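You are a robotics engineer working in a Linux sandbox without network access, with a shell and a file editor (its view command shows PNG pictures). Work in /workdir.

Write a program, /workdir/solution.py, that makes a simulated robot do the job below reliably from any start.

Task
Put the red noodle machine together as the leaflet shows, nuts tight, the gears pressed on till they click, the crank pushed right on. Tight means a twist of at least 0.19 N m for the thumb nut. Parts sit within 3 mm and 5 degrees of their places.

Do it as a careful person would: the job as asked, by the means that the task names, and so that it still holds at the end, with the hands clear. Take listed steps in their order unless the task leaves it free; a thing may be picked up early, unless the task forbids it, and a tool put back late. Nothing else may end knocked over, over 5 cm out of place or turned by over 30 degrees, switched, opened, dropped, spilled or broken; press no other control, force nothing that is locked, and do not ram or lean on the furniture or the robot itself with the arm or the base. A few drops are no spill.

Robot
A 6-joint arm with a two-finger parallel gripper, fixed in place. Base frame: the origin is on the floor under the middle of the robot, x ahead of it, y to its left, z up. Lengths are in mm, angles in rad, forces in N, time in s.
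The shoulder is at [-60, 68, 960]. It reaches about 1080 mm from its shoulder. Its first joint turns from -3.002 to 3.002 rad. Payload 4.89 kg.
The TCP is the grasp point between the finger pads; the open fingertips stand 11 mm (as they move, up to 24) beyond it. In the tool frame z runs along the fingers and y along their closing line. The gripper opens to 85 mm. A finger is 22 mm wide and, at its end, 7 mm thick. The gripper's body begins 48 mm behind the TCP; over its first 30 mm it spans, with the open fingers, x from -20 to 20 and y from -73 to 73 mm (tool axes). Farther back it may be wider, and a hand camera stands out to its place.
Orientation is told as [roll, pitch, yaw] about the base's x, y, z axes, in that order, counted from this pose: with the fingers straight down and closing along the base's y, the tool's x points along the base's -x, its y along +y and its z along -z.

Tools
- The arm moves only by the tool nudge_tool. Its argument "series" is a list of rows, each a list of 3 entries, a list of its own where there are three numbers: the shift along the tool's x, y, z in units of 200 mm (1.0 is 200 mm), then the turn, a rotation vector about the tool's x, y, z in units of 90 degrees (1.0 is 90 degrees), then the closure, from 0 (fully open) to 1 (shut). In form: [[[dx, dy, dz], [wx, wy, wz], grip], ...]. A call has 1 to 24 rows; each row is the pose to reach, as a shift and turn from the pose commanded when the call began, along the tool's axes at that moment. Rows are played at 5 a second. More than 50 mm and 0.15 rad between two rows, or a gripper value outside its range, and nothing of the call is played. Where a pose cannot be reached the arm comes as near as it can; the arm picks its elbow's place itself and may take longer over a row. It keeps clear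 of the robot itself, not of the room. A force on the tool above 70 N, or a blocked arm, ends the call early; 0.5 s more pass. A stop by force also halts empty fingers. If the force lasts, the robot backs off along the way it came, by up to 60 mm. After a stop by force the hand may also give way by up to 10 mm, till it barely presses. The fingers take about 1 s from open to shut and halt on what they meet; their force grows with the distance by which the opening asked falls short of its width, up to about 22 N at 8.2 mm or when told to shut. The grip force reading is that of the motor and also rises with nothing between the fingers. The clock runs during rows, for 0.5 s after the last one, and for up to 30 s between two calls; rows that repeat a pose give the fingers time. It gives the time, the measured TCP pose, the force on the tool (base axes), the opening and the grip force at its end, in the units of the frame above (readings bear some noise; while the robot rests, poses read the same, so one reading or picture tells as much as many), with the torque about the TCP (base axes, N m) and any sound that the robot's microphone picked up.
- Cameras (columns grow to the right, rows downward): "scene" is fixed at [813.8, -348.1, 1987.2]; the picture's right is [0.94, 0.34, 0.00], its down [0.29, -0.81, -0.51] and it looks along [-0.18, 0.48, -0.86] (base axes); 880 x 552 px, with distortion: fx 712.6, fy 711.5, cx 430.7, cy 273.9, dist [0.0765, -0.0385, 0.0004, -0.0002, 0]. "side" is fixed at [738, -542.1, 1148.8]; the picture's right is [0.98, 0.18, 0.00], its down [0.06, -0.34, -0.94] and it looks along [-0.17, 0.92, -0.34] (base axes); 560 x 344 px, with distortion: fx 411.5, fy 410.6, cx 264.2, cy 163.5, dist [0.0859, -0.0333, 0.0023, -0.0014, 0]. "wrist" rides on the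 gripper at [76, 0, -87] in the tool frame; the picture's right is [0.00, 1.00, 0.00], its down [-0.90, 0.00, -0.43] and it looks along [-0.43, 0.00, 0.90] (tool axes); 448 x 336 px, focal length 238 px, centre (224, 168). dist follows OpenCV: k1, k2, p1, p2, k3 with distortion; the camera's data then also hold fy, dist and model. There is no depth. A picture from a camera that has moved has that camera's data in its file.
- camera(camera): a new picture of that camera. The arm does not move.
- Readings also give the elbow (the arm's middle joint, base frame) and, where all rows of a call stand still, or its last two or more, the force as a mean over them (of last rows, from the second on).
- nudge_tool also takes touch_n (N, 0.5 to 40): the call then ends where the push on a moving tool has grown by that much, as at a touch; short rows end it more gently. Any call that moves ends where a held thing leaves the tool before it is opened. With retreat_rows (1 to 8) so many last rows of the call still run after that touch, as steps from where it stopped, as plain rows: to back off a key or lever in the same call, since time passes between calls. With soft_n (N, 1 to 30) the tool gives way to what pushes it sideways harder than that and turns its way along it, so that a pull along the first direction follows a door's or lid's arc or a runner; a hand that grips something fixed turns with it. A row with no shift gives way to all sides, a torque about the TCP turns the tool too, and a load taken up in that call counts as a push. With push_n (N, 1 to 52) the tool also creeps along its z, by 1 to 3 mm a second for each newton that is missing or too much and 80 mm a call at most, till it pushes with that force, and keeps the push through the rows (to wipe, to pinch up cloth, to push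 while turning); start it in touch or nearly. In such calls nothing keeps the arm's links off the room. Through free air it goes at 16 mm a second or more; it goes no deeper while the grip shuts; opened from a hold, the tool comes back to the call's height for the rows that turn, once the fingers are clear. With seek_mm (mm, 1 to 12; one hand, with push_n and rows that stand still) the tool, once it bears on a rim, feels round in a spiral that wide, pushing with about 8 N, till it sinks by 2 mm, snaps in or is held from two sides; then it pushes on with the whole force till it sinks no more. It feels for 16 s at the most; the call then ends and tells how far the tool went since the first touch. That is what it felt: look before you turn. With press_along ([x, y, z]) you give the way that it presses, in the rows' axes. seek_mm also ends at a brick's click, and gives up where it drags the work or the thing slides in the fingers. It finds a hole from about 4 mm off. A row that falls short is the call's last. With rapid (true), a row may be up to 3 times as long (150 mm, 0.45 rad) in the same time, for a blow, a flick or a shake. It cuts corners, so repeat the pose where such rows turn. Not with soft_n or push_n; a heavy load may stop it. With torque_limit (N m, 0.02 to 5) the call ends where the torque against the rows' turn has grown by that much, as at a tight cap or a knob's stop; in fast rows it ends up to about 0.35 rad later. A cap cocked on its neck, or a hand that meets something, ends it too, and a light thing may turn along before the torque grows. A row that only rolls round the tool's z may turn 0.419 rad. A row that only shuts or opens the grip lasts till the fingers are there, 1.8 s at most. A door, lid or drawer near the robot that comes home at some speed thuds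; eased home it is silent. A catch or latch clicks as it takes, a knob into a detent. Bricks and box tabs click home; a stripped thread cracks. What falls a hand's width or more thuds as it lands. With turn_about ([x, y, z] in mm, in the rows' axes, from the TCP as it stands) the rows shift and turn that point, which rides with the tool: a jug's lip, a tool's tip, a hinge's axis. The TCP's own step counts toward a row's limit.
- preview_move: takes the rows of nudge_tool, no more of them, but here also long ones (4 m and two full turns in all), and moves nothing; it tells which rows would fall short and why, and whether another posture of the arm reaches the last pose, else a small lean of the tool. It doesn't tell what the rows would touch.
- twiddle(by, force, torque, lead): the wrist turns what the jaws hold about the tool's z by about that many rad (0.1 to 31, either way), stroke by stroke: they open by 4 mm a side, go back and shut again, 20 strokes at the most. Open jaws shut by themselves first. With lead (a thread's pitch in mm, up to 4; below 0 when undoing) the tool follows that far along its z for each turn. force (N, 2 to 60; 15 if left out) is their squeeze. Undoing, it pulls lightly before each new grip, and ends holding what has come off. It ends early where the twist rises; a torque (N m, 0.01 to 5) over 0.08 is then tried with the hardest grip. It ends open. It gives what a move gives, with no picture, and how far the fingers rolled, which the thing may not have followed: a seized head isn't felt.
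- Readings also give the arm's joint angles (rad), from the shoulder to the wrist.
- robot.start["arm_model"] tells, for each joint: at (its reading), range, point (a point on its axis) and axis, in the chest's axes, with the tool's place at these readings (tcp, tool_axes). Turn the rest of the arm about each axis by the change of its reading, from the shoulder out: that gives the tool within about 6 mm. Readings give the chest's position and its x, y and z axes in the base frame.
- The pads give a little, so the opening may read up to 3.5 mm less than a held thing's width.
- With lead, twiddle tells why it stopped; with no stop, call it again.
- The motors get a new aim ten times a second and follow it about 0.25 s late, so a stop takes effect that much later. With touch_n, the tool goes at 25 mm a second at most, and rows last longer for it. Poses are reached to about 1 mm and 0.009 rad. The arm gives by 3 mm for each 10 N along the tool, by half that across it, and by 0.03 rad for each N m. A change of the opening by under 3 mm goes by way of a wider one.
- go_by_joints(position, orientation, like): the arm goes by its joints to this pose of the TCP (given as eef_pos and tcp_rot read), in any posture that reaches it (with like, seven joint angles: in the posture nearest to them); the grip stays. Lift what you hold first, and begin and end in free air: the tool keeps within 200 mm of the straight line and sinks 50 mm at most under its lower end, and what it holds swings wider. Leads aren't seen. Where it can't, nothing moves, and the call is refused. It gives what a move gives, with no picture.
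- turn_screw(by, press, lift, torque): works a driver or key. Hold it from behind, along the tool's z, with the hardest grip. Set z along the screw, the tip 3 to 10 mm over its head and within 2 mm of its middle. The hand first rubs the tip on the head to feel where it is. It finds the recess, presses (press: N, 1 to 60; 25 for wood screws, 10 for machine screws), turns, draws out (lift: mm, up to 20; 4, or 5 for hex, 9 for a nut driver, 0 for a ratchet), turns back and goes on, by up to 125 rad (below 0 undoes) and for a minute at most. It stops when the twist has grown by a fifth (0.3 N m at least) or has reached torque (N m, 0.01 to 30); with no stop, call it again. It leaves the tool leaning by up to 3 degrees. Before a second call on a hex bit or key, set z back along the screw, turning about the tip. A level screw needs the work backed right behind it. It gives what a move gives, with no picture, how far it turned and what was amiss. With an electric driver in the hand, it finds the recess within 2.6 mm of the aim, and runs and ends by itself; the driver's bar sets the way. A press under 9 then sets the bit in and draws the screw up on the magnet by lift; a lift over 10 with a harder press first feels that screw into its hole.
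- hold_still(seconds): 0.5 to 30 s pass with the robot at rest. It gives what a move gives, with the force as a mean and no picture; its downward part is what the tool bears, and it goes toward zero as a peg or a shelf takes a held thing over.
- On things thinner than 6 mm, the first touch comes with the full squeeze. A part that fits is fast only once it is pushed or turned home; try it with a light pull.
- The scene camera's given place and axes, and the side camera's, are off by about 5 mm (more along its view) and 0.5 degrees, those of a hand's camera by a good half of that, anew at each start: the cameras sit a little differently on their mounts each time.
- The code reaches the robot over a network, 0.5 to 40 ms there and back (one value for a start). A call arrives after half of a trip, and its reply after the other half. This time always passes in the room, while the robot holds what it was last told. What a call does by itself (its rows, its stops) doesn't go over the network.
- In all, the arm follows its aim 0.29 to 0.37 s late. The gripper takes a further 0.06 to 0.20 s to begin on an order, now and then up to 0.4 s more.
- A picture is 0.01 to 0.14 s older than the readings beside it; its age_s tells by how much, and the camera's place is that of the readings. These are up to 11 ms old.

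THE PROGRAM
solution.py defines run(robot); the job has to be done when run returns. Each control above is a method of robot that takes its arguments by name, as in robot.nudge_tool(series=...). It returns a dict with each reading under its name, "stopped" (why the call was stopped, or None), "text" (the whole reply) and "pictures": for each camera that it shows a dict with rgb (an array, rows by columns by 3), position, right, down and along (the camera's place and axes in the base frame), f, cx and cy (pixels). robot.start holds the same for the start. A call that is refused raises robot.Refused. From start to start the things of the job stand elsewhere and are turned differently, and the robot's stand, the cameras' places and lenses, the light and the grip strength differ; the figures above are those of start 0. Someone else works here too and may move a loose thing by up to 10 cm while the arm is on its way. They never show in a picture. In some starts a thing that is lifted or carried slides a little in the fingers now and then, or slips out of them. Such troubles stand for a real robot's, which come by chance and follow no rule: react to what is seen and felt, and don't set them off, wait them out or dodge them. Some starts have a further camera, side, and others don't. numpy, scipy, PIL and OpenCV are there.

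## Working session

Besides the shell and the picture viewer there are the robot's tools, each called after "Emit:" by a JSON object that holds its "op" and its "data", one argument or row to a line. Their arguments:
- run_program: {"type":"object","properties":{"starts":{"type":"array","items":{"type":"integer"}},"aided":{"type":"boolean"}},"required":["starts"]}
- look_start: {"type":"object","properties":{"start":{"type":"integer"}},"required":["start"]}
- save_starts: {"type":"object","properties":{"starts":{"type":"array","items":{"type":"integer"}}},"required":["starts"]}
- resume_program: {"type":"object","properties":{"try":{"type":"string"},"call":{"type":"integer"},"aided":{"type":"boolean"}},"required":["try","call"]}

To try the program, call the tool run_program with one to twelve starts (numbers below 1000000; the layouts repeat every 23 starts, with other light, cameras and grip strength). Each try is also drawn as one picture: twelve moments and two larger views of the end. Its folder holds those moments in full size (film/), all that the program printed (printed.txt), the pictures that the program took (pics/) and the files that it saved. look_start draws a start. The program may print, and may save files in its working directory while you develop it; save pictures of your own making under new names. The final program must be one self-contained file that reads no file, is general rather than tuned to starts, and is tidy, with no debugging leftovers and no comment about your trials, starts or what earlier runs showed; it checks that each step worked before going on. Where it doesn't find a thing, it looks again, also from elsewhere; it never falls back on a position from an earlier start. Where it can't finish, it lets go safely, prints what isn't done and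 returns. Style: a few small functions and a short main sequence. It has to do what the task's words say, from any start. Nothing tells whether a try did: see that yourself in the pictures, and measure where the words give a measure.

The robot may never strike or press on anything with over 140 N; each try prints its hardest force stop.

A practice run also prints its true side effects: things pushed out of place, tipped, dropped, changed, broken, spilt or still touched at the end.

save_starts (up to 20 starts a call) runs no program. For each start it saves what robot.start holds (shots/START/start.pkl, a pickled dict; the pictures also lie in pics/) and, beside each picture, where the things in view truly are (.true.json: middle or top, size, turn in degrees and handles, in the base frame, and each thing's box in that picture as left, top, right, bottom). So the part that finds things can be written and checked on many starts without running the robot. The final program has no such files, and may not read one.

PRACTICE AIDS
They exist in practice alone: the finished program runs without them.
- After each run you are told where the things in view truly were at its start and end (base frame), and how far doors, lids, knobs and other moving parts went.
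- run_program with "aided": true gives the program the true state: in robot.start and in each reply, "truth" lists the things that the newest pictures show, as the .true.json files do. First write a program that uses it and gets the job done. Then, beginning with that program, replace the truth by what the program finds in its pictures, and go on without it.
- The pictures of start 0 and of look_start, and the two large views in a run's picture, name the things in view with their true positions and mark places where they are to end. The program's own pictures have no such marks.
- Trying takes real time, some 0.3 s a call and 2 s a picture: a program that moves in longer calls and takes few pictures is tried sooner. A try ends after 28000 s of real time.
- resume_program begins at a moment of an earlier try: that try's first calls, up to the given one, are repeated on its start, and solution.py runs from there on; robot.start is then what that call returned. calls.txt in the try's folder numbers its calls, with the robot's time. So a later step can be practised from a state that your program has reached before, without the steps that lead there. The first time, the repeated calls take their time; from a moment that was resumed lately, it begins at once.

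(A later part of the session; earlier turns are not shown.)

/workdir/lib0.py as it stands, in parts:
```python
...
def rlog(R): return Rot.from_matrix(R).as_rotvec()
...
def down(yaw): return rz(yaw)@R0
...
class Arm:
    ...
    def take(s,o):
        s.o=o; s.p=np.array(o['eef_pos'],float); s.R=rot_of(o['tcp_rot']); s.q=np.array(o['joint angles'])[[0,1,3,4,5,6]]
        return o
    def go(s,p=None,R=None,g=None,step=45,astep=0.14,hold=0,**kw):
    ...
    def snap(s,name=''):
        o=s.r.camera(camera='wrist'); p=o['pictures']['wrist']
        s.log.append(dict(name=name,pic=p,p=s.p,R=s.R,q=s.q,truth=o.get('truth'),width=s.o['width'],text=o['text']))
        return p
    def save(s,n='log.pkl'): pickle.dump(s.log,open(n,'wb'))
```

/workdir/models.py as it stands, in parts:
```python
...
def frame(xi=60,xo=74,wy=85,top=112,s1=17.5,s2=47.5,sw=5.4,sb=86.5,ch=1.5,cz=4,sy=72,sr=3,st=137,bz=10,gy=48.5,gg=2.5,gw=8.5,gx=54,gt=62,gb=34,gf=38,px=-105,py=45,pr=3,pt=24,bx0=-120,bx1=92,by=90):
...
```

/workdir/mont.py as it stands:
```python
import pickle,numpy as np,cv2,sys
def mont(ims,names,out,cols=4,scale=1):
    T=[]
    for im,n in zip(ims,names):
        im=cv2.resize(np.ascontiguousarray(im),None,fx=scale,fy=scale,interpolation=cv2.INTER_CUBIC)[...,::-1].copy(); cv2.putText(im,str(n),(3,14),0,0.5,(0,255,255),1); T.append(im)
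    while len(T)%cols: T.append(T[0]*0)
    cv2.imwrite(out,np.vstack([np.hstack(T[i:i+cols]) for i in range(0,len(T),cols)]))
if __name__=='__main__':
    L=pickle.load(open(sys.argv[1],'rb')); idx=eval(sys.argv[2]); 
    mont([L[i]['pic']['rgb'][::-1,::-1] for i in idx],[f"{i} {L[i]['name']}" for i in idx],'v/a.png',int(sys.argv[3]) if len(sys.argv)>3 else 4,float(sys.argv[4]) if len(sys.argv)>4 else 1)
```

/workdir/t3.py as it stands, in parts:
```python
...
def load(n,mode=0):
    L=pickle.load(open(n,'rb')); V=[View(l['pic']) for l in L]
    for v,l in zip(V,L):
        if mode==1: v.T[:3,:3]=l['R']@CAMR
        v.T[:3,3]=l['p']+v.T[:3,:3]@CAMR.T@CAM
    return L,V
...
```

```bash
cd /workdir; cat lib0.py > solution.py; cat >> solution.py <<'E'
def run(robot):
    a=Arm(robot)
    def err(p,R): return (a.p-p).round(2),(rlog(a.R@R.T)*1000).round(1)
    def row(d=(0,0,0),w=(0,0,0),g=0,n=1,hold=0,**kw):
        p0,R0_=a.p,a.R; t0=a.o['time_s']
        rows=[[(np.array(d)*k/n/200).tolist(),(np.array(w)*k/n/(np.pi/2)).tolist(),g] for k in range(1,n+1)]; rows+=rows[-1:]*hold
        a.take(robot.nudge_tool(series=rows,**kw))
        print(' row',d,w,'->',(R0_.T@(a.p-p0)).round(2),(rlog(R0_.T@a.R)*1000).round(1),a.o['force'],a.o['width'],a.o['grip_force'],a.o['stopped'],round(a.o['time_s']-t0,1))
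    for p,y in(((760,-250,900),0.3),((560,-330,850),1.5)):
        R=down(y); a.go((p[0],p[1],1000),R); a.go(p,R); print('far',*err(p,R))
        row(); row()
        for k in range(3): a.go(p,R); print('corr',*err(p,R))
    for d in((0.3,0,0),(0.3,0,0),(-0.3,0,0),(0,1,0),(0,-1,0),(0,0,30),(0,0,-30)): row(d)
    for w in((0,0,.003),(0,0,-.003),(.003,0,0),(0,0,.1)): row(w=w)
    for g,n in((.5,1),(.7,1),(.85,1),(.8,1),(1,1)):
        row(g=g); a.snap(f'g{g}')
    a.go((545,-320,785),R); print(a.p)
    row((0,0,30),g=1,n=6,touch_n=3); print(a.p,a.o['text'])
    row(g=1); row((0,0,1),g=1); row((0,0,1),g=1); row((0,0,2),g=1); row((0,0,-10),g=1)
    row((0,0,30),g=1,n=20,touch_n=10); print(a.p)
    row(g=1); row((0,0,-30),g=1)
    a.save()
E
```

```text
(no output)
```

Emit:
{"op": "run_program", "data": {
  "starts": [14]
}}

```text
start 14: the program ran to its end; ended at 43 s after 45 calls; force stops 0; side effects: nm tray is still touched; picture: runs/007_start14/film.png
truly, at the start (base frame, mm): machine frame middle [689.0, -104.0, 808.0], turned 107.0 degrees; roller wiper middle [739.0, 206.0, 762.0], turned -88.0 degrees; roller wiper middle [773.0, 208.0, 762.0], turned -88.0 degrees; drive roller middle [649.0, 198.0, 764.0], turned 2.0 degrees; smooth roller middle [555.0, 206.0, 764.0], turned 2.0 degrees; ribbed roller middle [696.0, 211.0, 764.0], turned 2.0 degrees; ribbed roller middle [602.0, 207.0, 764.0], turned 2.0 degrees; bearing bar middle [652.0, -497.0, 762.0], turned 93.0 degrees; bearing bar middle [730.0, -368.0, 762.0], turned -90.0 degrees; hopper middle [828.0, 210.0, 764.0], turned -88.0 degrees; gear guard middle [675.0, -625.0, 791.0], turned 65.0 degrees; crank middle [831.0, -500.0, 754.0], turned 0.0 degrees; gear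 middle [642.0, -429.0, 765.0], turned -168.0 degrees; gear middle [687.0, -429.0, 765.0], turned -170.0 degrees; gear middle [732.0, -429.0, 765.0], turned -172.0 degrees; gear middle [777.0, -429.0, 765.0], turned -173.0 degrees
truly, at the end (base frame, mm): machine frame middle [689.0, -104.0, 808.0], turned 107.0 degrees; roller wiper middle [739.0, 206.0, 762.0], turned -88.0 degrees; roller wiper middle [773.0, 208.0, 762.0], turned -88.0 degrees; drive roller middle [649.0, 198.0, 764.0], turned 2.0 degrees; smooth roller middle [555.0, 206.0, 764.0], turned 2.0 degrees; ribbed roller middle [696.0, 211.0, 764.0], turned 2.0 degrees; ribbed roller middle [602.0, 207.0, 764.0], turned 2.0 degrees; bearing bar middle [653.0, -499.0, 781.0], turned 91.0 degrees; bearing bar middle [735.0, -372.0, 776.0], turned -92.0 degrees; hopper middle [828.0, 210.0, 764.0], turned -88.0 degrees; gear guard middle [675.0, -625.0, 791.0], turned 65.0 degrees; crank middle [831.0, -507.0, 758.0], turned -2.0 degrees; gear middle [645.0, -431.0, 786.0], turned -10.0 degrees; gear middle [690.0, -433.0, 782.0], turned -11.0 degrees; gear middle [735.0, -434.0, 778.0], turned -11.0 degrees; gear middle [779.0, -435.0, 775.0], turned -10.0 degrees
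(0, 0, 0) (0, 0, -0.003) -> [ 0.66 -0.55 -0.1 ] [-0. -2. -0.] [0.2, -0.4, 0.7] 85.0 0.1 None 0.8
 row (0, 0, 0) (0.003, 0, 0) -> [0. 0. 0.] [0. 0. 0.] [-0.3, 0.5, 0.6] 85.0 0.1 None 0.9
 row (0, 0, 0) (0, 0, 0.1) -> [0.65 0.65 0.2 ] [-0.8 -0.5 98. ] [0.6, 0.0, 0.2] 85.0 0.0 None 0.8
 row (0, 0, 0) (0, 0, 0) -> [0.02 0.1  0.  ] [0. 0. 0.] [0.1, 0.9, -0.1] 42.1 0.1 None 1.5
 row (0, 0, 0) (0, 0, 0) -> [-0.02 -0.1  -0.  ] [0. 0. 0.] [0.6, 0.1, 0.1] 25.2 0.1 None 1.3
 row (0, 0, 0) (0, 0, 0) -> [0. 0. 0.] [0. 0. 0.] [0.4, -0.8, 1.0] 13.5 0.2 None 1.0
 row (0, 0, 0) (0, 0, 0) -> [0. 0. 0.] [0. 0. 0.] [0.2, 0.1, 0.0] 17.0 0.1 None 1.6
 row (0, 0, 0) (0, 0, 0) -> [0. 0. 0.] [0. 0. 0.] [-0.1, -0.8, 0.2] 0.3 16.1 None 1.2
[ 546.3 -319.5  785.6]
 row (0, 0, 30) (0, 0, 0) -> [ 0.71 -0.67 17.61] [  0.  -2. -10.] [0.5, -1.1, 0.7] 4.2 17.8 stopped in row 6: the force on the tool changed by as much as was asked; the commanded pose now lies on the row's line, as far along as the tool got 1.7
[ 547.  -320.3  768. ] time_s: 34.8
eef_pos: [547.0, -320.3, 768.0]
tcp_rot: [-0.005, 0.0, 1.511]
force: [0.5, -1.1, 0.7]
ft_torque: [0.01, -0.01, 0.38]
width: 4.2
grip_force: 17.8
joint angles: [-0.815, 0.562, 0.0, 1.922, 2.485, 1.567, -2.327]
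elbow: [218.4, -160.2, 1318.4]
joints allow a turn about the tool's z of: [5.236, -0.698]
chest position: [-0.1, -0.0, 960.1]
chest axes: [[1.0, 0.0, 0.0], [0.0, 1.0, 0.0], [0.0, 0.0, 1.0]]
stopped in row 6: the force on the tool changed by as much as was asked; the commanded pose now lies on the row's line, as far along as the tool got
 row (0, 0, 0) (0, 0, 0) -> [ 0.18 -0.41  0.  ] [-2. -0. -0.] [-1.1, 1.7, 0.9] 4.2 17.5 None 0.8
 row (0, 0, 1) (0, 0, 0) -> [-0.01 -0.1   0.  ] [ 2. -0. -2.] [-0.6, 0.6, 2.5] 4.2 17.5 None 0.9
 row (0, 0, 1) (0, 0, 0) -> [0. 0. 0.] [0. 0. 0.] [-0.6, 1.5, 5.5] 4.2 17.5 None 0.8
 row (0, 0, 2) (0, 0, 0) -> [0. 0. 0.] [0. 0. 0.] [-1.4, 3.0, 8.7] 4.2 17.8 None 0.9
 row (0, 0, -10) (0, 0, 0) -> [ 0.35  0.76 -4.2 ] [-1. -4.  0.] [-0.4, 1.0, -4.6] 4.2 18.2 None 0.8
 row (0, 0, 30) (0, 0, 0) -> [-0.18  0.03  4.1 ] [ 1.  4. -4.] [0.0, 0.8, -0.7] 3.6 18.2 stopped in row 8: the force on the tool changed by as much as was asked; the commanded pose now lies on the row's line, as far along as the tool got 2.2
[ 546.7 -320.6  768.1]
 row (0, 0, 0) (0, 0, 0) -> [ 0.21  0.19 -0.  ] [2. 0. 6.] [1.3, 1.5, -0.3] 4.2 18.0 None 0.9
 row (0, 0, -30) (0, 0, 0) -> [ -1.    -0.15 -30.1 ] [-5. -5.  0.] [1.4, 0.1, -3.3] 4.2 18.1 None 0.9
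```

```bash
cd /workdir; head -24 runs/007_start14/printed.txt | cut -c1-150; python3 mont.py runs/007_start14/log.pkl "[0,1,2,4]"
```

```text
far [ 1.6 -0.5 -0.7] [ 2.   3.8 -0. ]
 row (0, 0, 0) (0, 0, 0) -> [ 0.03 -0.09 -0.3 ] [-0. -1. -0.] [0.1, -0.8, -0.6] 85.0 0.1 None 0.9
 row (0, 0, 0) (0, 0, 0) -> [0. 0. 0.] [0. 0. 0.] [-0.1, 0.1, -0.4] 85.0 0.1 None 0.9
corr [-0.6  0.3 -0.3] [ 2.3  2.8 -0. ]
corr [-0.6  0.3  0. ] [ 2.1 -6.7 -0. ]
corr [ 0.2 -0.3 -0.3] [-4.4  0.7  0. ]
far [-2.2 -1.8 -0.1] [7.1 1.5 1. ]
 row (0, 0, 0) (0, 0, 0) -> [-0.39  0.13  0.1 ] [2. 2. 0.] [0.7, 0.6, 0.2] 85.0 0.0 None 0.9
 row (0, 0, 0) (0, 0, 0) -> [0. 0. 0.] [-2.  0. -0.] [-0.3, -0.6, 0.6] 85.0 0.0 None 0.8
corr [1.1 0.5 0.9] [-6.8  2.5  1. ]
corr [1.1 0.4 0.9] [-0.4 -5.   1. ]
corr [0.2 0.1 0. ] [ 7.  -0.5  1. ]
 row (0.3, 0, 0) (0, 0, 0) -> [ 0.09 -0.11 -0.  ] [0. 2. 0.] [-0.4, -0.2, 0.6] 85.0 0.1 None 0.9
 row (0.3, 0, 0) (0, 0, 0) -> [0. 0. 0.] [0. 0. 0.] [-0.6, -0.5, -0.5] 85.0 0.1 None 0.8
 row (-0.3, 0, 0) (0, 0, 0) -> [0. 0. 0.] [0. 0. 0.] [-0.2, 0.1, 0.5] 85.0 0.1 None 0.9
 row (0, 1, 0) (0, 0, 0) -> [-0.45  0.73  0.1 ] [0. 0. 0.] [0.6, -0.6, 0.2] 85.0 0.1 None 0.8
 row (0, -1, 0) (0, 0, 0) -> [-0.01 -1.6   0.  ] [-2.  0. -0.] [0.6, -0.8, 0.1] 85.0 0.0 None 0.9
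 row (0, 0, 30) (0, 0, 0) -> [-0.43  0.38 28.6 ] [-0. -2. -0.] [0.1, 0.5, -0.3] 85.0 0.0 None 0.9
 row (0, 0, -30) (0, 0, 0) -> [ -1.05   0.82 -28.49] [2. 2. 0.] [0.0, 0.6, 0.0] 85.0 0.0 None 0.8
 row (0, 0, 0) (0, 0, 0.003) -> [ 0.09 -0.11 -0.  ] [-5.  5.  7.] [-0.6, -0.2, 0.5] 85.0 0.0 None 0.9
 row (0, 0, 0) (0, 0, -0.003) -> [ 0.66 -0.55 -0.1 ] [-0. -2. -0.] [0.2, -0.4, 0.7] 85.0 0.1 None 0.8
 row (0, 0, 0) (0.003, 0, 0) -> [0. 0. 0.] [0. 0. 0.] [-0.3, 0.5, 0.6] 85.0 0.1 None 0.9
 row (0, 0, 0) (0, 0, 0.1) -> [0.65 0.65 0.2 ] [-0.8 -0.5 98. ] [0.6, 0.0, 0.2] 85.0 0.0 None 0.8
 row (0, 0, 0) (0, 0, 0) -> [0.02 0.1  0.  ] [0. 0. 0.] [0.1, 0.9, -0.1] 42.1 0.1 None 1.5
```

View /workdir/v/a.png

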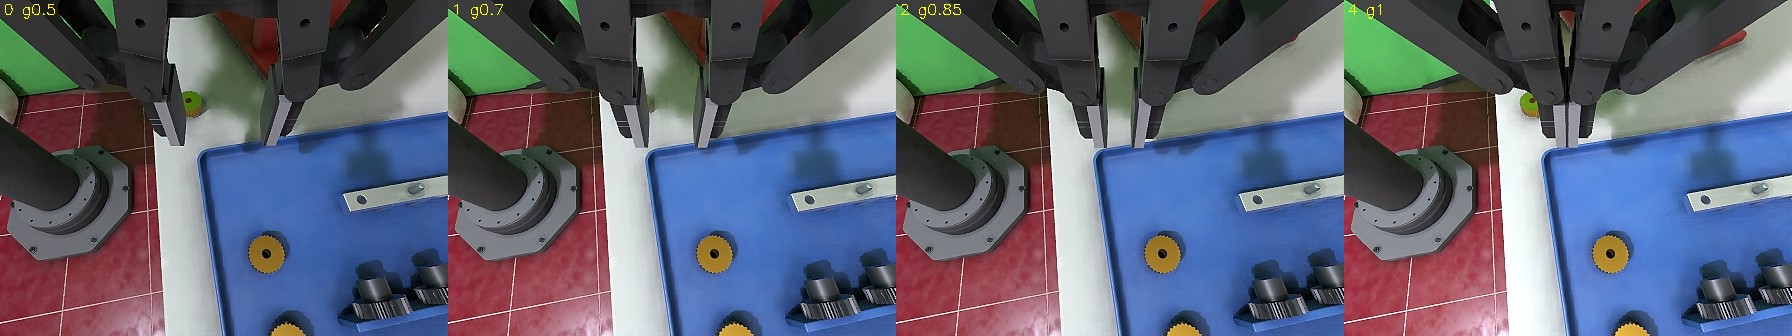

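```bash
cd /workdir
mkdir -p src dev; cat > src/a_geom.py <<'E'
"""Puts the noodle machine together, step by step as its leaflet shows.

Every part has a small solid model. The hand camera finds a part by matching the model's edges, measures it
again in the fingers, and the arm then feels it into its place. Poses are 4x4 matrices; mm, rad, N.
"""
import itertools

import cv2
import numpy as np
from scipy.optimize import least_squares
from scipy.spatial.transform import Rotation

inv, norm, rad = np.linalg.inv, np.linalg.norm, np.radians
UP = np.array([0., 0., 1.])


class Trouble(Exception):
    """A step that could not be done."""


# ---------------------------------------------------------------- poses and solids

def pose(x=0., y=0., z=0., rx=0., ry=0., rz=0.):
    """A shift and a rotation vector as a matrix."""
    T = np.eye(4)
    T[:3, :3], T[:3, 3] = cv2.Rodrigues(np.array([rx, ry, rz], float))[0], (x, y, z)
    return T


def turn_of(T):
    return Rotation.from_matrix(T[:3, :3]).as_rotvec()


def yaw_of(T):
    return np.arctan2(T[1, 0], T[0, 0])


def moved(T, points):
    return np.asarray(points, float) @ T[:3, :3].T + T[:3, 3]


def shifted(T, by):
    return pose(*by) @ T


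def placed(T, at):
    """The orientation of T at another point."""
    return shifted(T, at - T[:3, 3])


def unit(v):
    return v / np.maximum(norm(v, axis=-1, keepdims=True), 1e-9)


def wrap(angle):
    return (angle + np.pi) % (2 * np.pi) - np.pi


def prism(axis, outline, start, end):
    return np.array([np.insert(np.array(outline, float), axis, c, axis=1) for c in (start, end)])


def box(x0, x1, y0, y1, z0, z1):
    return prism(2, [(x0, y0), (x1, y0), (x1, y1), (x0, y1)], z0, z1)


def rod(axis, radius, start, end, centre=(0, 0)):
    a = np.arange(20) * np.pi / 10
    return prism(axis, np.c_[np.cos(a), np.sin(a)] * radius + centre, start, end)


def faces(solid):
    """Outward normals and offsets of a prism's sides and of its two ends."""
    a, b = solid
    cap = np.cross(a[1] - a[0], a[2] - a[1])
    normals = unit(np.vstack([np.cross(np.roll(a, -1, 0) - a, b - a), cap, cap]))
    on = np.vstack([a, a[0], b[0]])
    normals *= np.sign(np.sum(normals * (on - solid.mean((0, 1))), 1))[:, None]
    return normals, np.sum(normals * on, 1)


def edge_samples(solid, gap, hole):
    """Rows of (point, direction, normal, other normal) along a prism's edges; a hole has only its two rims."""
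    normals, n = faces(solid)[0], solid.shape[1]
    for i in range(n):
        j = (i + 1) % n
        lines = [(solid[0, i], solid[0, j], n), (solid[1, i], solid[1, j], n + 1), (solid[0, i], solid[1, i], (i - 1) % n)]
        for a, b, other in lines[:2 if hole else 3]:
            count = int(norm(b - a) / gap + .6) or int(n > 8 and i % 2 == 0)
            for t in (np.arange(count) + .5) / max(count, 1):
                yield a + t * (b - a), unit(b - a), normals[other if hole else i], normals[other]


class Shape:
    """A union of convex prisms, with points along the edges that a camera can see."""

    def __init__(self, solids, holes=(), colour=None, gap=2.):
        self.colour = colour
        self.planes = [faces(s) for s in solids]
        self.corners = np.vstack([s.reshape(-1, 3) for s in solids])
        self.centre = (self.corners.min(0) + self.corners.max(0)) / 2
        self.radius = norm(self.corners - self.centre, axis=1).max()
        rows = [r for s in solids for r in edge_samples(s, gap, False)]
        rims = [r for s in holes for r in edge_samples(s, gap, True)]
        p, t, n1, n2 = np.array(rows + rims).transpose(1, 0, 2)
        rim, sharp = np.arange(len(p)) >= len(rows), np.sum(n1 * n2, 1) < .85
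        filled = sum(1 * (self.distance(p + .05 * (a * n1 + b * n2)) < 0) for a, b in ((1, 1), (1, -1), (-1, 1)))
        real = rim | np.where(sharp, filled % 2 == 0, self.distance(p + .05 * n1) > 0)
        self.points, self.along, self.n1, self.n2, self.sharp = (v[real] for v in (p, t, n1, n2, sharp | rim))

    def distance(self, points):
        """About how far each point is outside the shape; negative inside."""
        return np.min([(points @ n.T - d).max(1) for n, d in self.planes], 0)

    def hides(self, eye, points):
        hidden = np.zeros(len(points), bool)
        for n, d in self.planes:
            slope = (eye - points) @ n.T
            t = (d - .15 - points @ n.T) / np.where(abs(slope) < 1e-9, 1e-9, slope)
            hidden |= np.where(slope < 0, t, 0).max(1) < np.where(slope >= 0, t, 1).min(1)
        return hidden

    def visible(self, eye):
        a, b = (np.sum((eye - self.points) * n, 1) > 0 for n in (self.n1, self.n2))
        i = np.flatnonzero((a ^ b) | (self.sharp & a & b))
        return i[~self.hides(eye, self.points[i])]


class Thing:
    """A shape at a pose in the base frame."""

    def __init__(self, shape, T, support=0.):
        self.shape, self.T, self.support = shape, T, support

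    @property
    def centre(self):
        return moved(self.T, self.shape.centre)


E
cat > src/b_parts.py <<'E'
# ---------------------------------------------------------------- the kit

BOTH = (1, -1)
SLOTS = (-47, -17, 17, 47)          # along the frame's y: drive, smooth, ribbed, ribbed
AXLE_Z, WALL_TOP, BAR_TOP = 94, 114, 124


def frame_shape():
    """The origin lies on the table midway between the walls; x points to the crank's side."""
    solids = [box(-121, 89, -89, 89, 0, 12.5)]
    cuts = [-84] + [y + m * 5.55 for y in SLOTS for m in (-1, 1)] + [84]
    for m in BOTH:
        solids += [box(m * 60, m * 74, -84, 84, 12.5, 89), rod(2, 2.4, 12.5, 29, (-110, m * 45))]
        for a, b in zip(cuts[::2], cuts[1::2]):
            top = [(b - 1.8 * (b < 84) - .01, WALL_TOP), (a + 1.8 * (a > -84) + .01, WALL_TOP)]
            solids.append(prism(0, [(a, 89), (b, 89), (b, 111), *top, (a, 111)], m * 60, m * 74))
        for n in BOTH:
            solids.append(rod(2, 2.9, WALL_TOP, 136.2, (m * 67, n * 72)))
            solids += [box(m * 54.2, m * 60, n * 47 + k * 2.5, n * 47 + k * 7.3, 42, 67.8) for k in BOTH]
    return Shape(solids, colour='red', gap=3)


def roller_shape(end, colour=None):
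    return Shape([rod(0, 14.1, -58.4, 58.4), rod(0, 5, -76, -58.4), rod(0, 4, -90.3, -76), rod(0, 5, 58.4, end)],
                 colour=colour)


def hopper_shape():
    solids = []
    for m in BOTH:
        solids += [prism(0, [(-13.9, 0), (13.9, 0), (23.8, 40), (-23.8, 40)], m * 55.2, m * 58),
                   prism(0, [(m * 13.9, 0), (m * 23.8, 40), (m * 21.1, 40), (m * 11.2, 0)], -55.2, 55.2),
                   box(m * 58, m * 76.5, -9, 9, 9, 13)]
    return Shape(solids, [rod(2, 3.8, 9, 13, (m * 67, 0)) for m in BOTH])


FRAME = frame_shape()
WIPER = Shape([box(-59, 59, -2, 2, -30, 0)])
DRIVE, SMOOTH, RIBBED = roller_shape(100.3), roller_shape(77.3), roller_shape(77.3, 'brass')
BAR = Shape([box(-84, 84, -7, 7, -10, 0)] + [box(x - 4.8, x + 4.8, -6.9, 6.9, -23, -10) for x in SLOTS]
            + [rod(2, 2.6, 0, 10.7, (m * 32, 0)) for m in BOTH], [rod(2, 3.4, -10, 0, (m * 72, 0)) for m in BOTH])
NUT = Shape([rod(2, 13, 0, 10)], [rod(2, 3, 0, 10)], 'brass')
GEAR = Shape([rod(0, 14.8, 0, 8.3), rod(0, 9, 8.3, 20.2)], [rod(0, 4.2, 0, 20.2)], 'black')
GUARD = Shape([box(-63.8, 63.8, 3, 17.1, 0, 10), box(-63.8, 63.8, -.8, 3, 0, 103), box(-63.8, 63.8, -17.5, -.8, 100, 103)],
              [rod(2, 3.5, 0, 10, (m * 45, 8.3)) for m in BOTH], 'brass')
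HOPPER = hopper_shape()
CRANK = Shape([rod(0, 10, 0, 20), box(20, 24.4, -9.3, 65.5, -7.3, 7.3), rod(0, 9.9, 25.4, 69, (58, 0))], [rod(0, 5.25, 0, 20)])
TRAY = Shape([box(-169, 169, m * 120, m * 124, 0, 14) for m in BOTH] + [box(m * 165, m * 169, -120, 120, 0, 14) for m in BOTH],
             gap=6)
LEAFLET = Shape([prism(0, [(0, 0), (148, 257), (150, 256), (2, 0)], -210, 210)], gap=8)


E
cat > src/d_arm.py <<'E'
# ---------------------------------------------------------------- the arm

DOWN = pose(ry=np.pi)                # the tool at zero roll, pitch and yaw
CAMERA = pose(76.3, 0, -86.7) @ pose(ry=-.4457) @ pose(rz=np.pi / 2)


def lean_and_yaw(T):
    """Splits a tool's orientation into a lean from the vertical and a turn about the vertical."""
    axis = np.cross(-UP, T[:3, 2])
    lean = unit(axis) * np.arctan2(norm(axis), -T[2, 2])
    return lean, yaw_of(pose(0, 0, 0, *-lean) @ T @ DOWN)


def tool_at(point, yaw, lean=(0, 0, 0)):
    return pose(*point, *lean) @ pose(rz=yaw) @ DOWN


class Arm:
    """Moves the tool and keeps the latest readings."""
    JOINTS = [0, 1, 3, 4, 5, 6]

    def __init__(self, robot):
        self.robot, self.closure = robot, 0.
        self.note(robot.start)
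        model, chest = robot.start['arm_model'], np.array(robot.start['chest position'])
        self.home, self.limits, self.pivots, self.axes = (
            np.array(model[k])[self.JOINTS] for k in ('at', 'range', 'point', 'axis'))
        self.pivots = self.pivots + chest
        self.home_tool = pose(*(model['tcp'] + chest))
        self.home_tool[:3, :3] = np.transpose(model['tool_axes'])

    def note(self, reply):
        self.reply, self.width = reply, reply['width']
        self.T = pose(*reply['eef_pos'], *Rotation.from_euler('xyz', reply['tcp_rot']).as_rotvec()) @ DOWN
        self.joints = np.array(reply['joint angles'])[self.JOINTS]
        return reply

    def joints_for(self, T):
        """Joint angles that reach T with the elbow up and some travel to spare, or None."""
        out = T[:2, 3] - self.pivots[0, :2]
        swing = np.arctan2(out[1], out[0]) - np.arcsin(min(1, 134 / norm(out)))
        q = np.array([swing, .5, 1.4, 1.9, np.pi / 2, wrap(swing - lean_and_yaw(T)[1])])
        for _ in range(25):
            link, pivots, axes = np.eye(4), [], []
            for pivot, axis, angle in zip(self.pivots, self.axes, q - self.home):
                pivots.append(moved(link, pivot))
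                axes.append(link[:3, :3] @ axis)
                link = link @ pose(*pivot, *axis * angle) @ pose(*-pivot)
            tool = link @ self.home_tool
            error = np.r_[(T - tool)[:3, 3] / 300, turn_of(T @ inv(tool))]
            if abs(error).max() < 1e-3:
                q[5] = wrap(q[5])
                inside = np.all(abs(q - self.limits.mean(1)) < np.diff(self.limits)[:, 0] / 2 - .06)
                return q if inside and q[2] > .25 and .35 < q[4] < 2.8 else None
            J = np.vstack([np.cross(axes, tool[:3, 3] - pivots).T / 300, np.transpose(axes)])
            step = np.linalg.solve(J.T @ J + 1e-4 * np.eye(6), J.T @ error)
            q += step * min(1, .4 / abs(step).max())
        return None

    def reaches(self, *poses):
        return all(self.joints_for(T) is not None for T in poses)

    def play(self, path, **options):
        """Runs through the poses; returns why it stopped early, or None."""
        origin = self.T
        for k in range(0, len(path), 24):
            steps = [inv(origin) @ T for T in path[k:k + 24]]
            rows = [[(S[:3, 3] / 200).tolist(), (turn_of(S) / (np.pi / 2)).tolist(), self.closure] for S in steps]
            if self.note(self.robot.nudge_tool(series=rows, **options))['stopped']:
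                return self.reply['stopped']
            origin = path[k:k + 24][-1]
        return None

    def line(self, T, step=40., **options):
        """Goes straight to T; the wrist turns the way round that its range allows."""
        (lean0, yaw0), (lean1, yaw1) = lean_and_yaw(self.T), lean_and_yaw(T)
        start, shift, turn = self.T[:3, 3], (T - self.T)[:3, 3], wrap(yaw1 - yaw0)
        q = self.joints_for(T) if abs(turn) > .2 or norm(shift) > 60 else None
        if q is not None:
            about = (q[0] - q[5]) - (self.joints[0] - self.joints[5])
            turn = about + wrap(turn - about)
        count = int(max(norm(shift) / step, (abs(turn) + norm(lean1 - lean0)) / .13, abs(turn) / .13 + 0)) + 1
        return self.play([tool_at(start + shift * t, yaw0 + turn * t, lean0 + (lean1 - lean0) * t)
                          for t in np.arange(1, count + 1) / count], **options)

    def open_to(self, width):
        self.closure = float(np.clip(1 - width / 85, 0, 1))
        self.play([self.T])

    def picture(self):
        return self.robot.camera(camera='wrist')['pictures']['wrist']


E
cat > build.py <<'E'
import sys,glob
s=''.join(open(f).read() for f in sorted(glob.glob('src/*.py')))
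open('core.py','w').write(s)
for f in sys.argv[1:]: s+='\n\n'+open(f).read()
open('solution.py','w').write(s)
E
cat > dev/survey.py <<'E'
import pickle
def trays(pic):
    xs,ys=np.meshgrid(np.arange(0,1300,5.),np.arange(-1200,1200,5.))
    C=np.array([pic[k] for k in('right','down','along')])
    Y=(np.c_[xs.ravel(),ys.ravel(),np.full(xs.size,748.)]-pic['position'])@C.T; ok=(np.abs(Y[:,:2])<0.9*Y[:,2:]).all(1)
    uv=cv2.projectPoints(Y,np.zeros(3),np.zeros(3),np.array([[pic['f'],0,pic['cx']],[0,pic['fy'],pic['cy']],[0,0,1.]]),pic['dist'])[0].reshape(-1,2); uv[~ok]=-9
    r,g,b=cv2.remap(pic['rgb'],uv.reshape(*xs.shape,2).astype('f4'),None,cv2.INTER_LINEAR).astype(float).transpose(2,0,1)+4
    blue=cv2.morphologyEx(((b>1.7*r)&(b>1.2*g)).astype('u1'),cv2.MORPH_OPEN,np.ones((2,2)))
    out=[]
    for c in cv2.findContours(cv2.morphologyEx(blue,cv2.MORPH_CLOSE,np.ones((9,9))),cv2.RETR_EXTERNAL,cv2.CHAIN_APPROX_SIMPLE)[0]:
        (x,y),(w,h),a=cv2.minAreaRect(c); A=cv2.contourArea(cv2.convexHull(c))
        out.append((A*(A/max(w*h,1))**3,x*5,y*5-1200))
    return np.array(sorted(out)[-2:])[:,1:]
def run(robot):
    arm=Arm(robot); log=[]
    t=trays(robot.start['pictures']['scene']); t=t[np.argsort(t[:,1])]; mid=t.mean(0); a=unit(t[1]-t[0]); b=np.array([a[1],-a[0]])
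    for depth,m in((-90,-1),(150,1)):
        for s in np.linspace(-620,480,7):
            p=mid+b*depth+a*m*s; yaw=np.arctan2(m*a[1],m*a[0])
            T=tool_at([*p,1040],yaw,np.r_[b*m*.15,0]*-1)
            while not arm.reaches(T):
                T=shifted(T,np.r_[-unit(T[:2,3])*15,0])@pose(rz=0.01)
            if arm.T[2,3]<1030: arm.line(shifted(arm.T,UP*(1040-arm.T[2,3])))
            st=arm.line(T)
            if st: print(st)
            log.append(dict(name=f'{depth} {s:.0f}',pic=arm.picture(),T=arm.T))
    pickle.dump(log,open('log.pkl','wb'))
E
python3 build.py dev/survey.py; python3 -c "
from solution import *
for s in range(23):
    st=pickle.load(open(f'shots/{s}/start.pkl','rb')); t=trays(st['pictures']['scene']); t=t[np.argsort(t[:,1])]; mid=t.mean(0); a=unit(t[1]-t[0]); b=np.array([a[1],-a[0]])
    import json; T=json.load(open(f'shots/{s}/pics/000_scene.true.json'))['things']; P=np.array([x['centre'][:2] for x in T])-mid
    print(s,norm(t[1]-t[0]).round(),(P@a).min().round(),(P@a).max().round(),(P@b).min().round(),(P@b).max().round(),end=' | ')
print(CAMERA.round(3))
T=tool_at([0,0,0],np.pi/2,np.array([1,0,0])*-.15); print((T@CAMERA)[:3,2])
"
```

```text
0 622.0 -393.0 321.0 -137.0 220.0 | 1 620.0 -505.0 324.0 -151.0 278.0 | 2 613.0 -457.0 356.0 -131.0 287.0 | 3 601.0 -488.0 329.0 -134.0 353.0 | 4 619.0 -389.0 337.0 -148.0 124.0 | 5 590.0 -392.0 296.0 -145.0 127.0 | 6 618.0 -516.0 328.0 -144.0 127.0 | 7 603.0 -383.0 286.0 -237.0 258.0 | 8 622.0 -407.0 326.0 -155.0 116.0 | 9 619.0 -531.0 297.0 -141.0 164.0 | 10 603.0 -395.0 301.0 -171.0 214.0 | 11 609.0 -390.0 308.0 -145.0 160.0 | 12 707.0 -544.0 273.0 -135.0 253.0 | 13 595.0 -391.0 309.0 -141.0 132.0 | 14 626.0 -522.0 313.0 -135.0 138.0 | 15 630.0 -409.0 321.0 -129.0 144.0 | 16 582.0 -384.0 309.0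 -131.0 141.0 | 17 633.0 -420.0 314.0 -193.0 112.0 | 18 605.0 -480.0 311.0 -149.0 124.0 | 19 576.0 -483.0 300.0 -172.0 125.0 | 20 620.0 -422.0 296.0 -151.0 303.0 | 21 557.0 -392.0 346.0 -130.0 141.0 | 22 584.0 -481.0 335.0 -145.0 299.0 | [[  0.     -0.902  -0.431  76.3  ]
 [  1.      0.      0.      0.   ]
 [  0.     -0.431   0.902 -86.7  ]
 [  0.      0.      0.      1.   ]]
[ 2.63966251e-17  2.91409540e-01 -9.56598390e-01]
```

```bash
cd /workdir; python3 - <<'E'
s=open('dev/survey.py').read()
s=s.replace("np.linspace(-620,480,7)","(np.linspace(-460,560,7) if m<0 else np.linspace(-620,340,7))")
s=s.replace("    pickle.dump(log","""    f=[t for t in robot.start['truth'] if t['name']=='machine frame'][0]; c=np.array(f['centre'])+[0,0,15]
    out=np.arctan2(c[1],c[0])
    for yaw,pitch,d in((.3,-.45,270),(1.2,.3,290),(2.6,0,250),(-.2,.3,330),(-1.3,0,240),(-2.6,0,300)):
        T=pose(rz=out+yaw)@pose(ry=pitch)@DOWN; C=T@CAMERA; T=placed(T,c-C[:3,2]*d+C[:3,1]*d*.12-C[:3,3])
        if not arm.reaches(T): print('skip',yaw); continue
        st=arm.line(T)
        if st: print(st)
        log.append(dict(name=f'cal{yaw}',pic=arm.picture(),T=arm.T))
    pickle.dump(log""")
open('dev/survey.py','w').write(s)
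E
python3 build.py dev/survey.py
```

```text
(no output)
```

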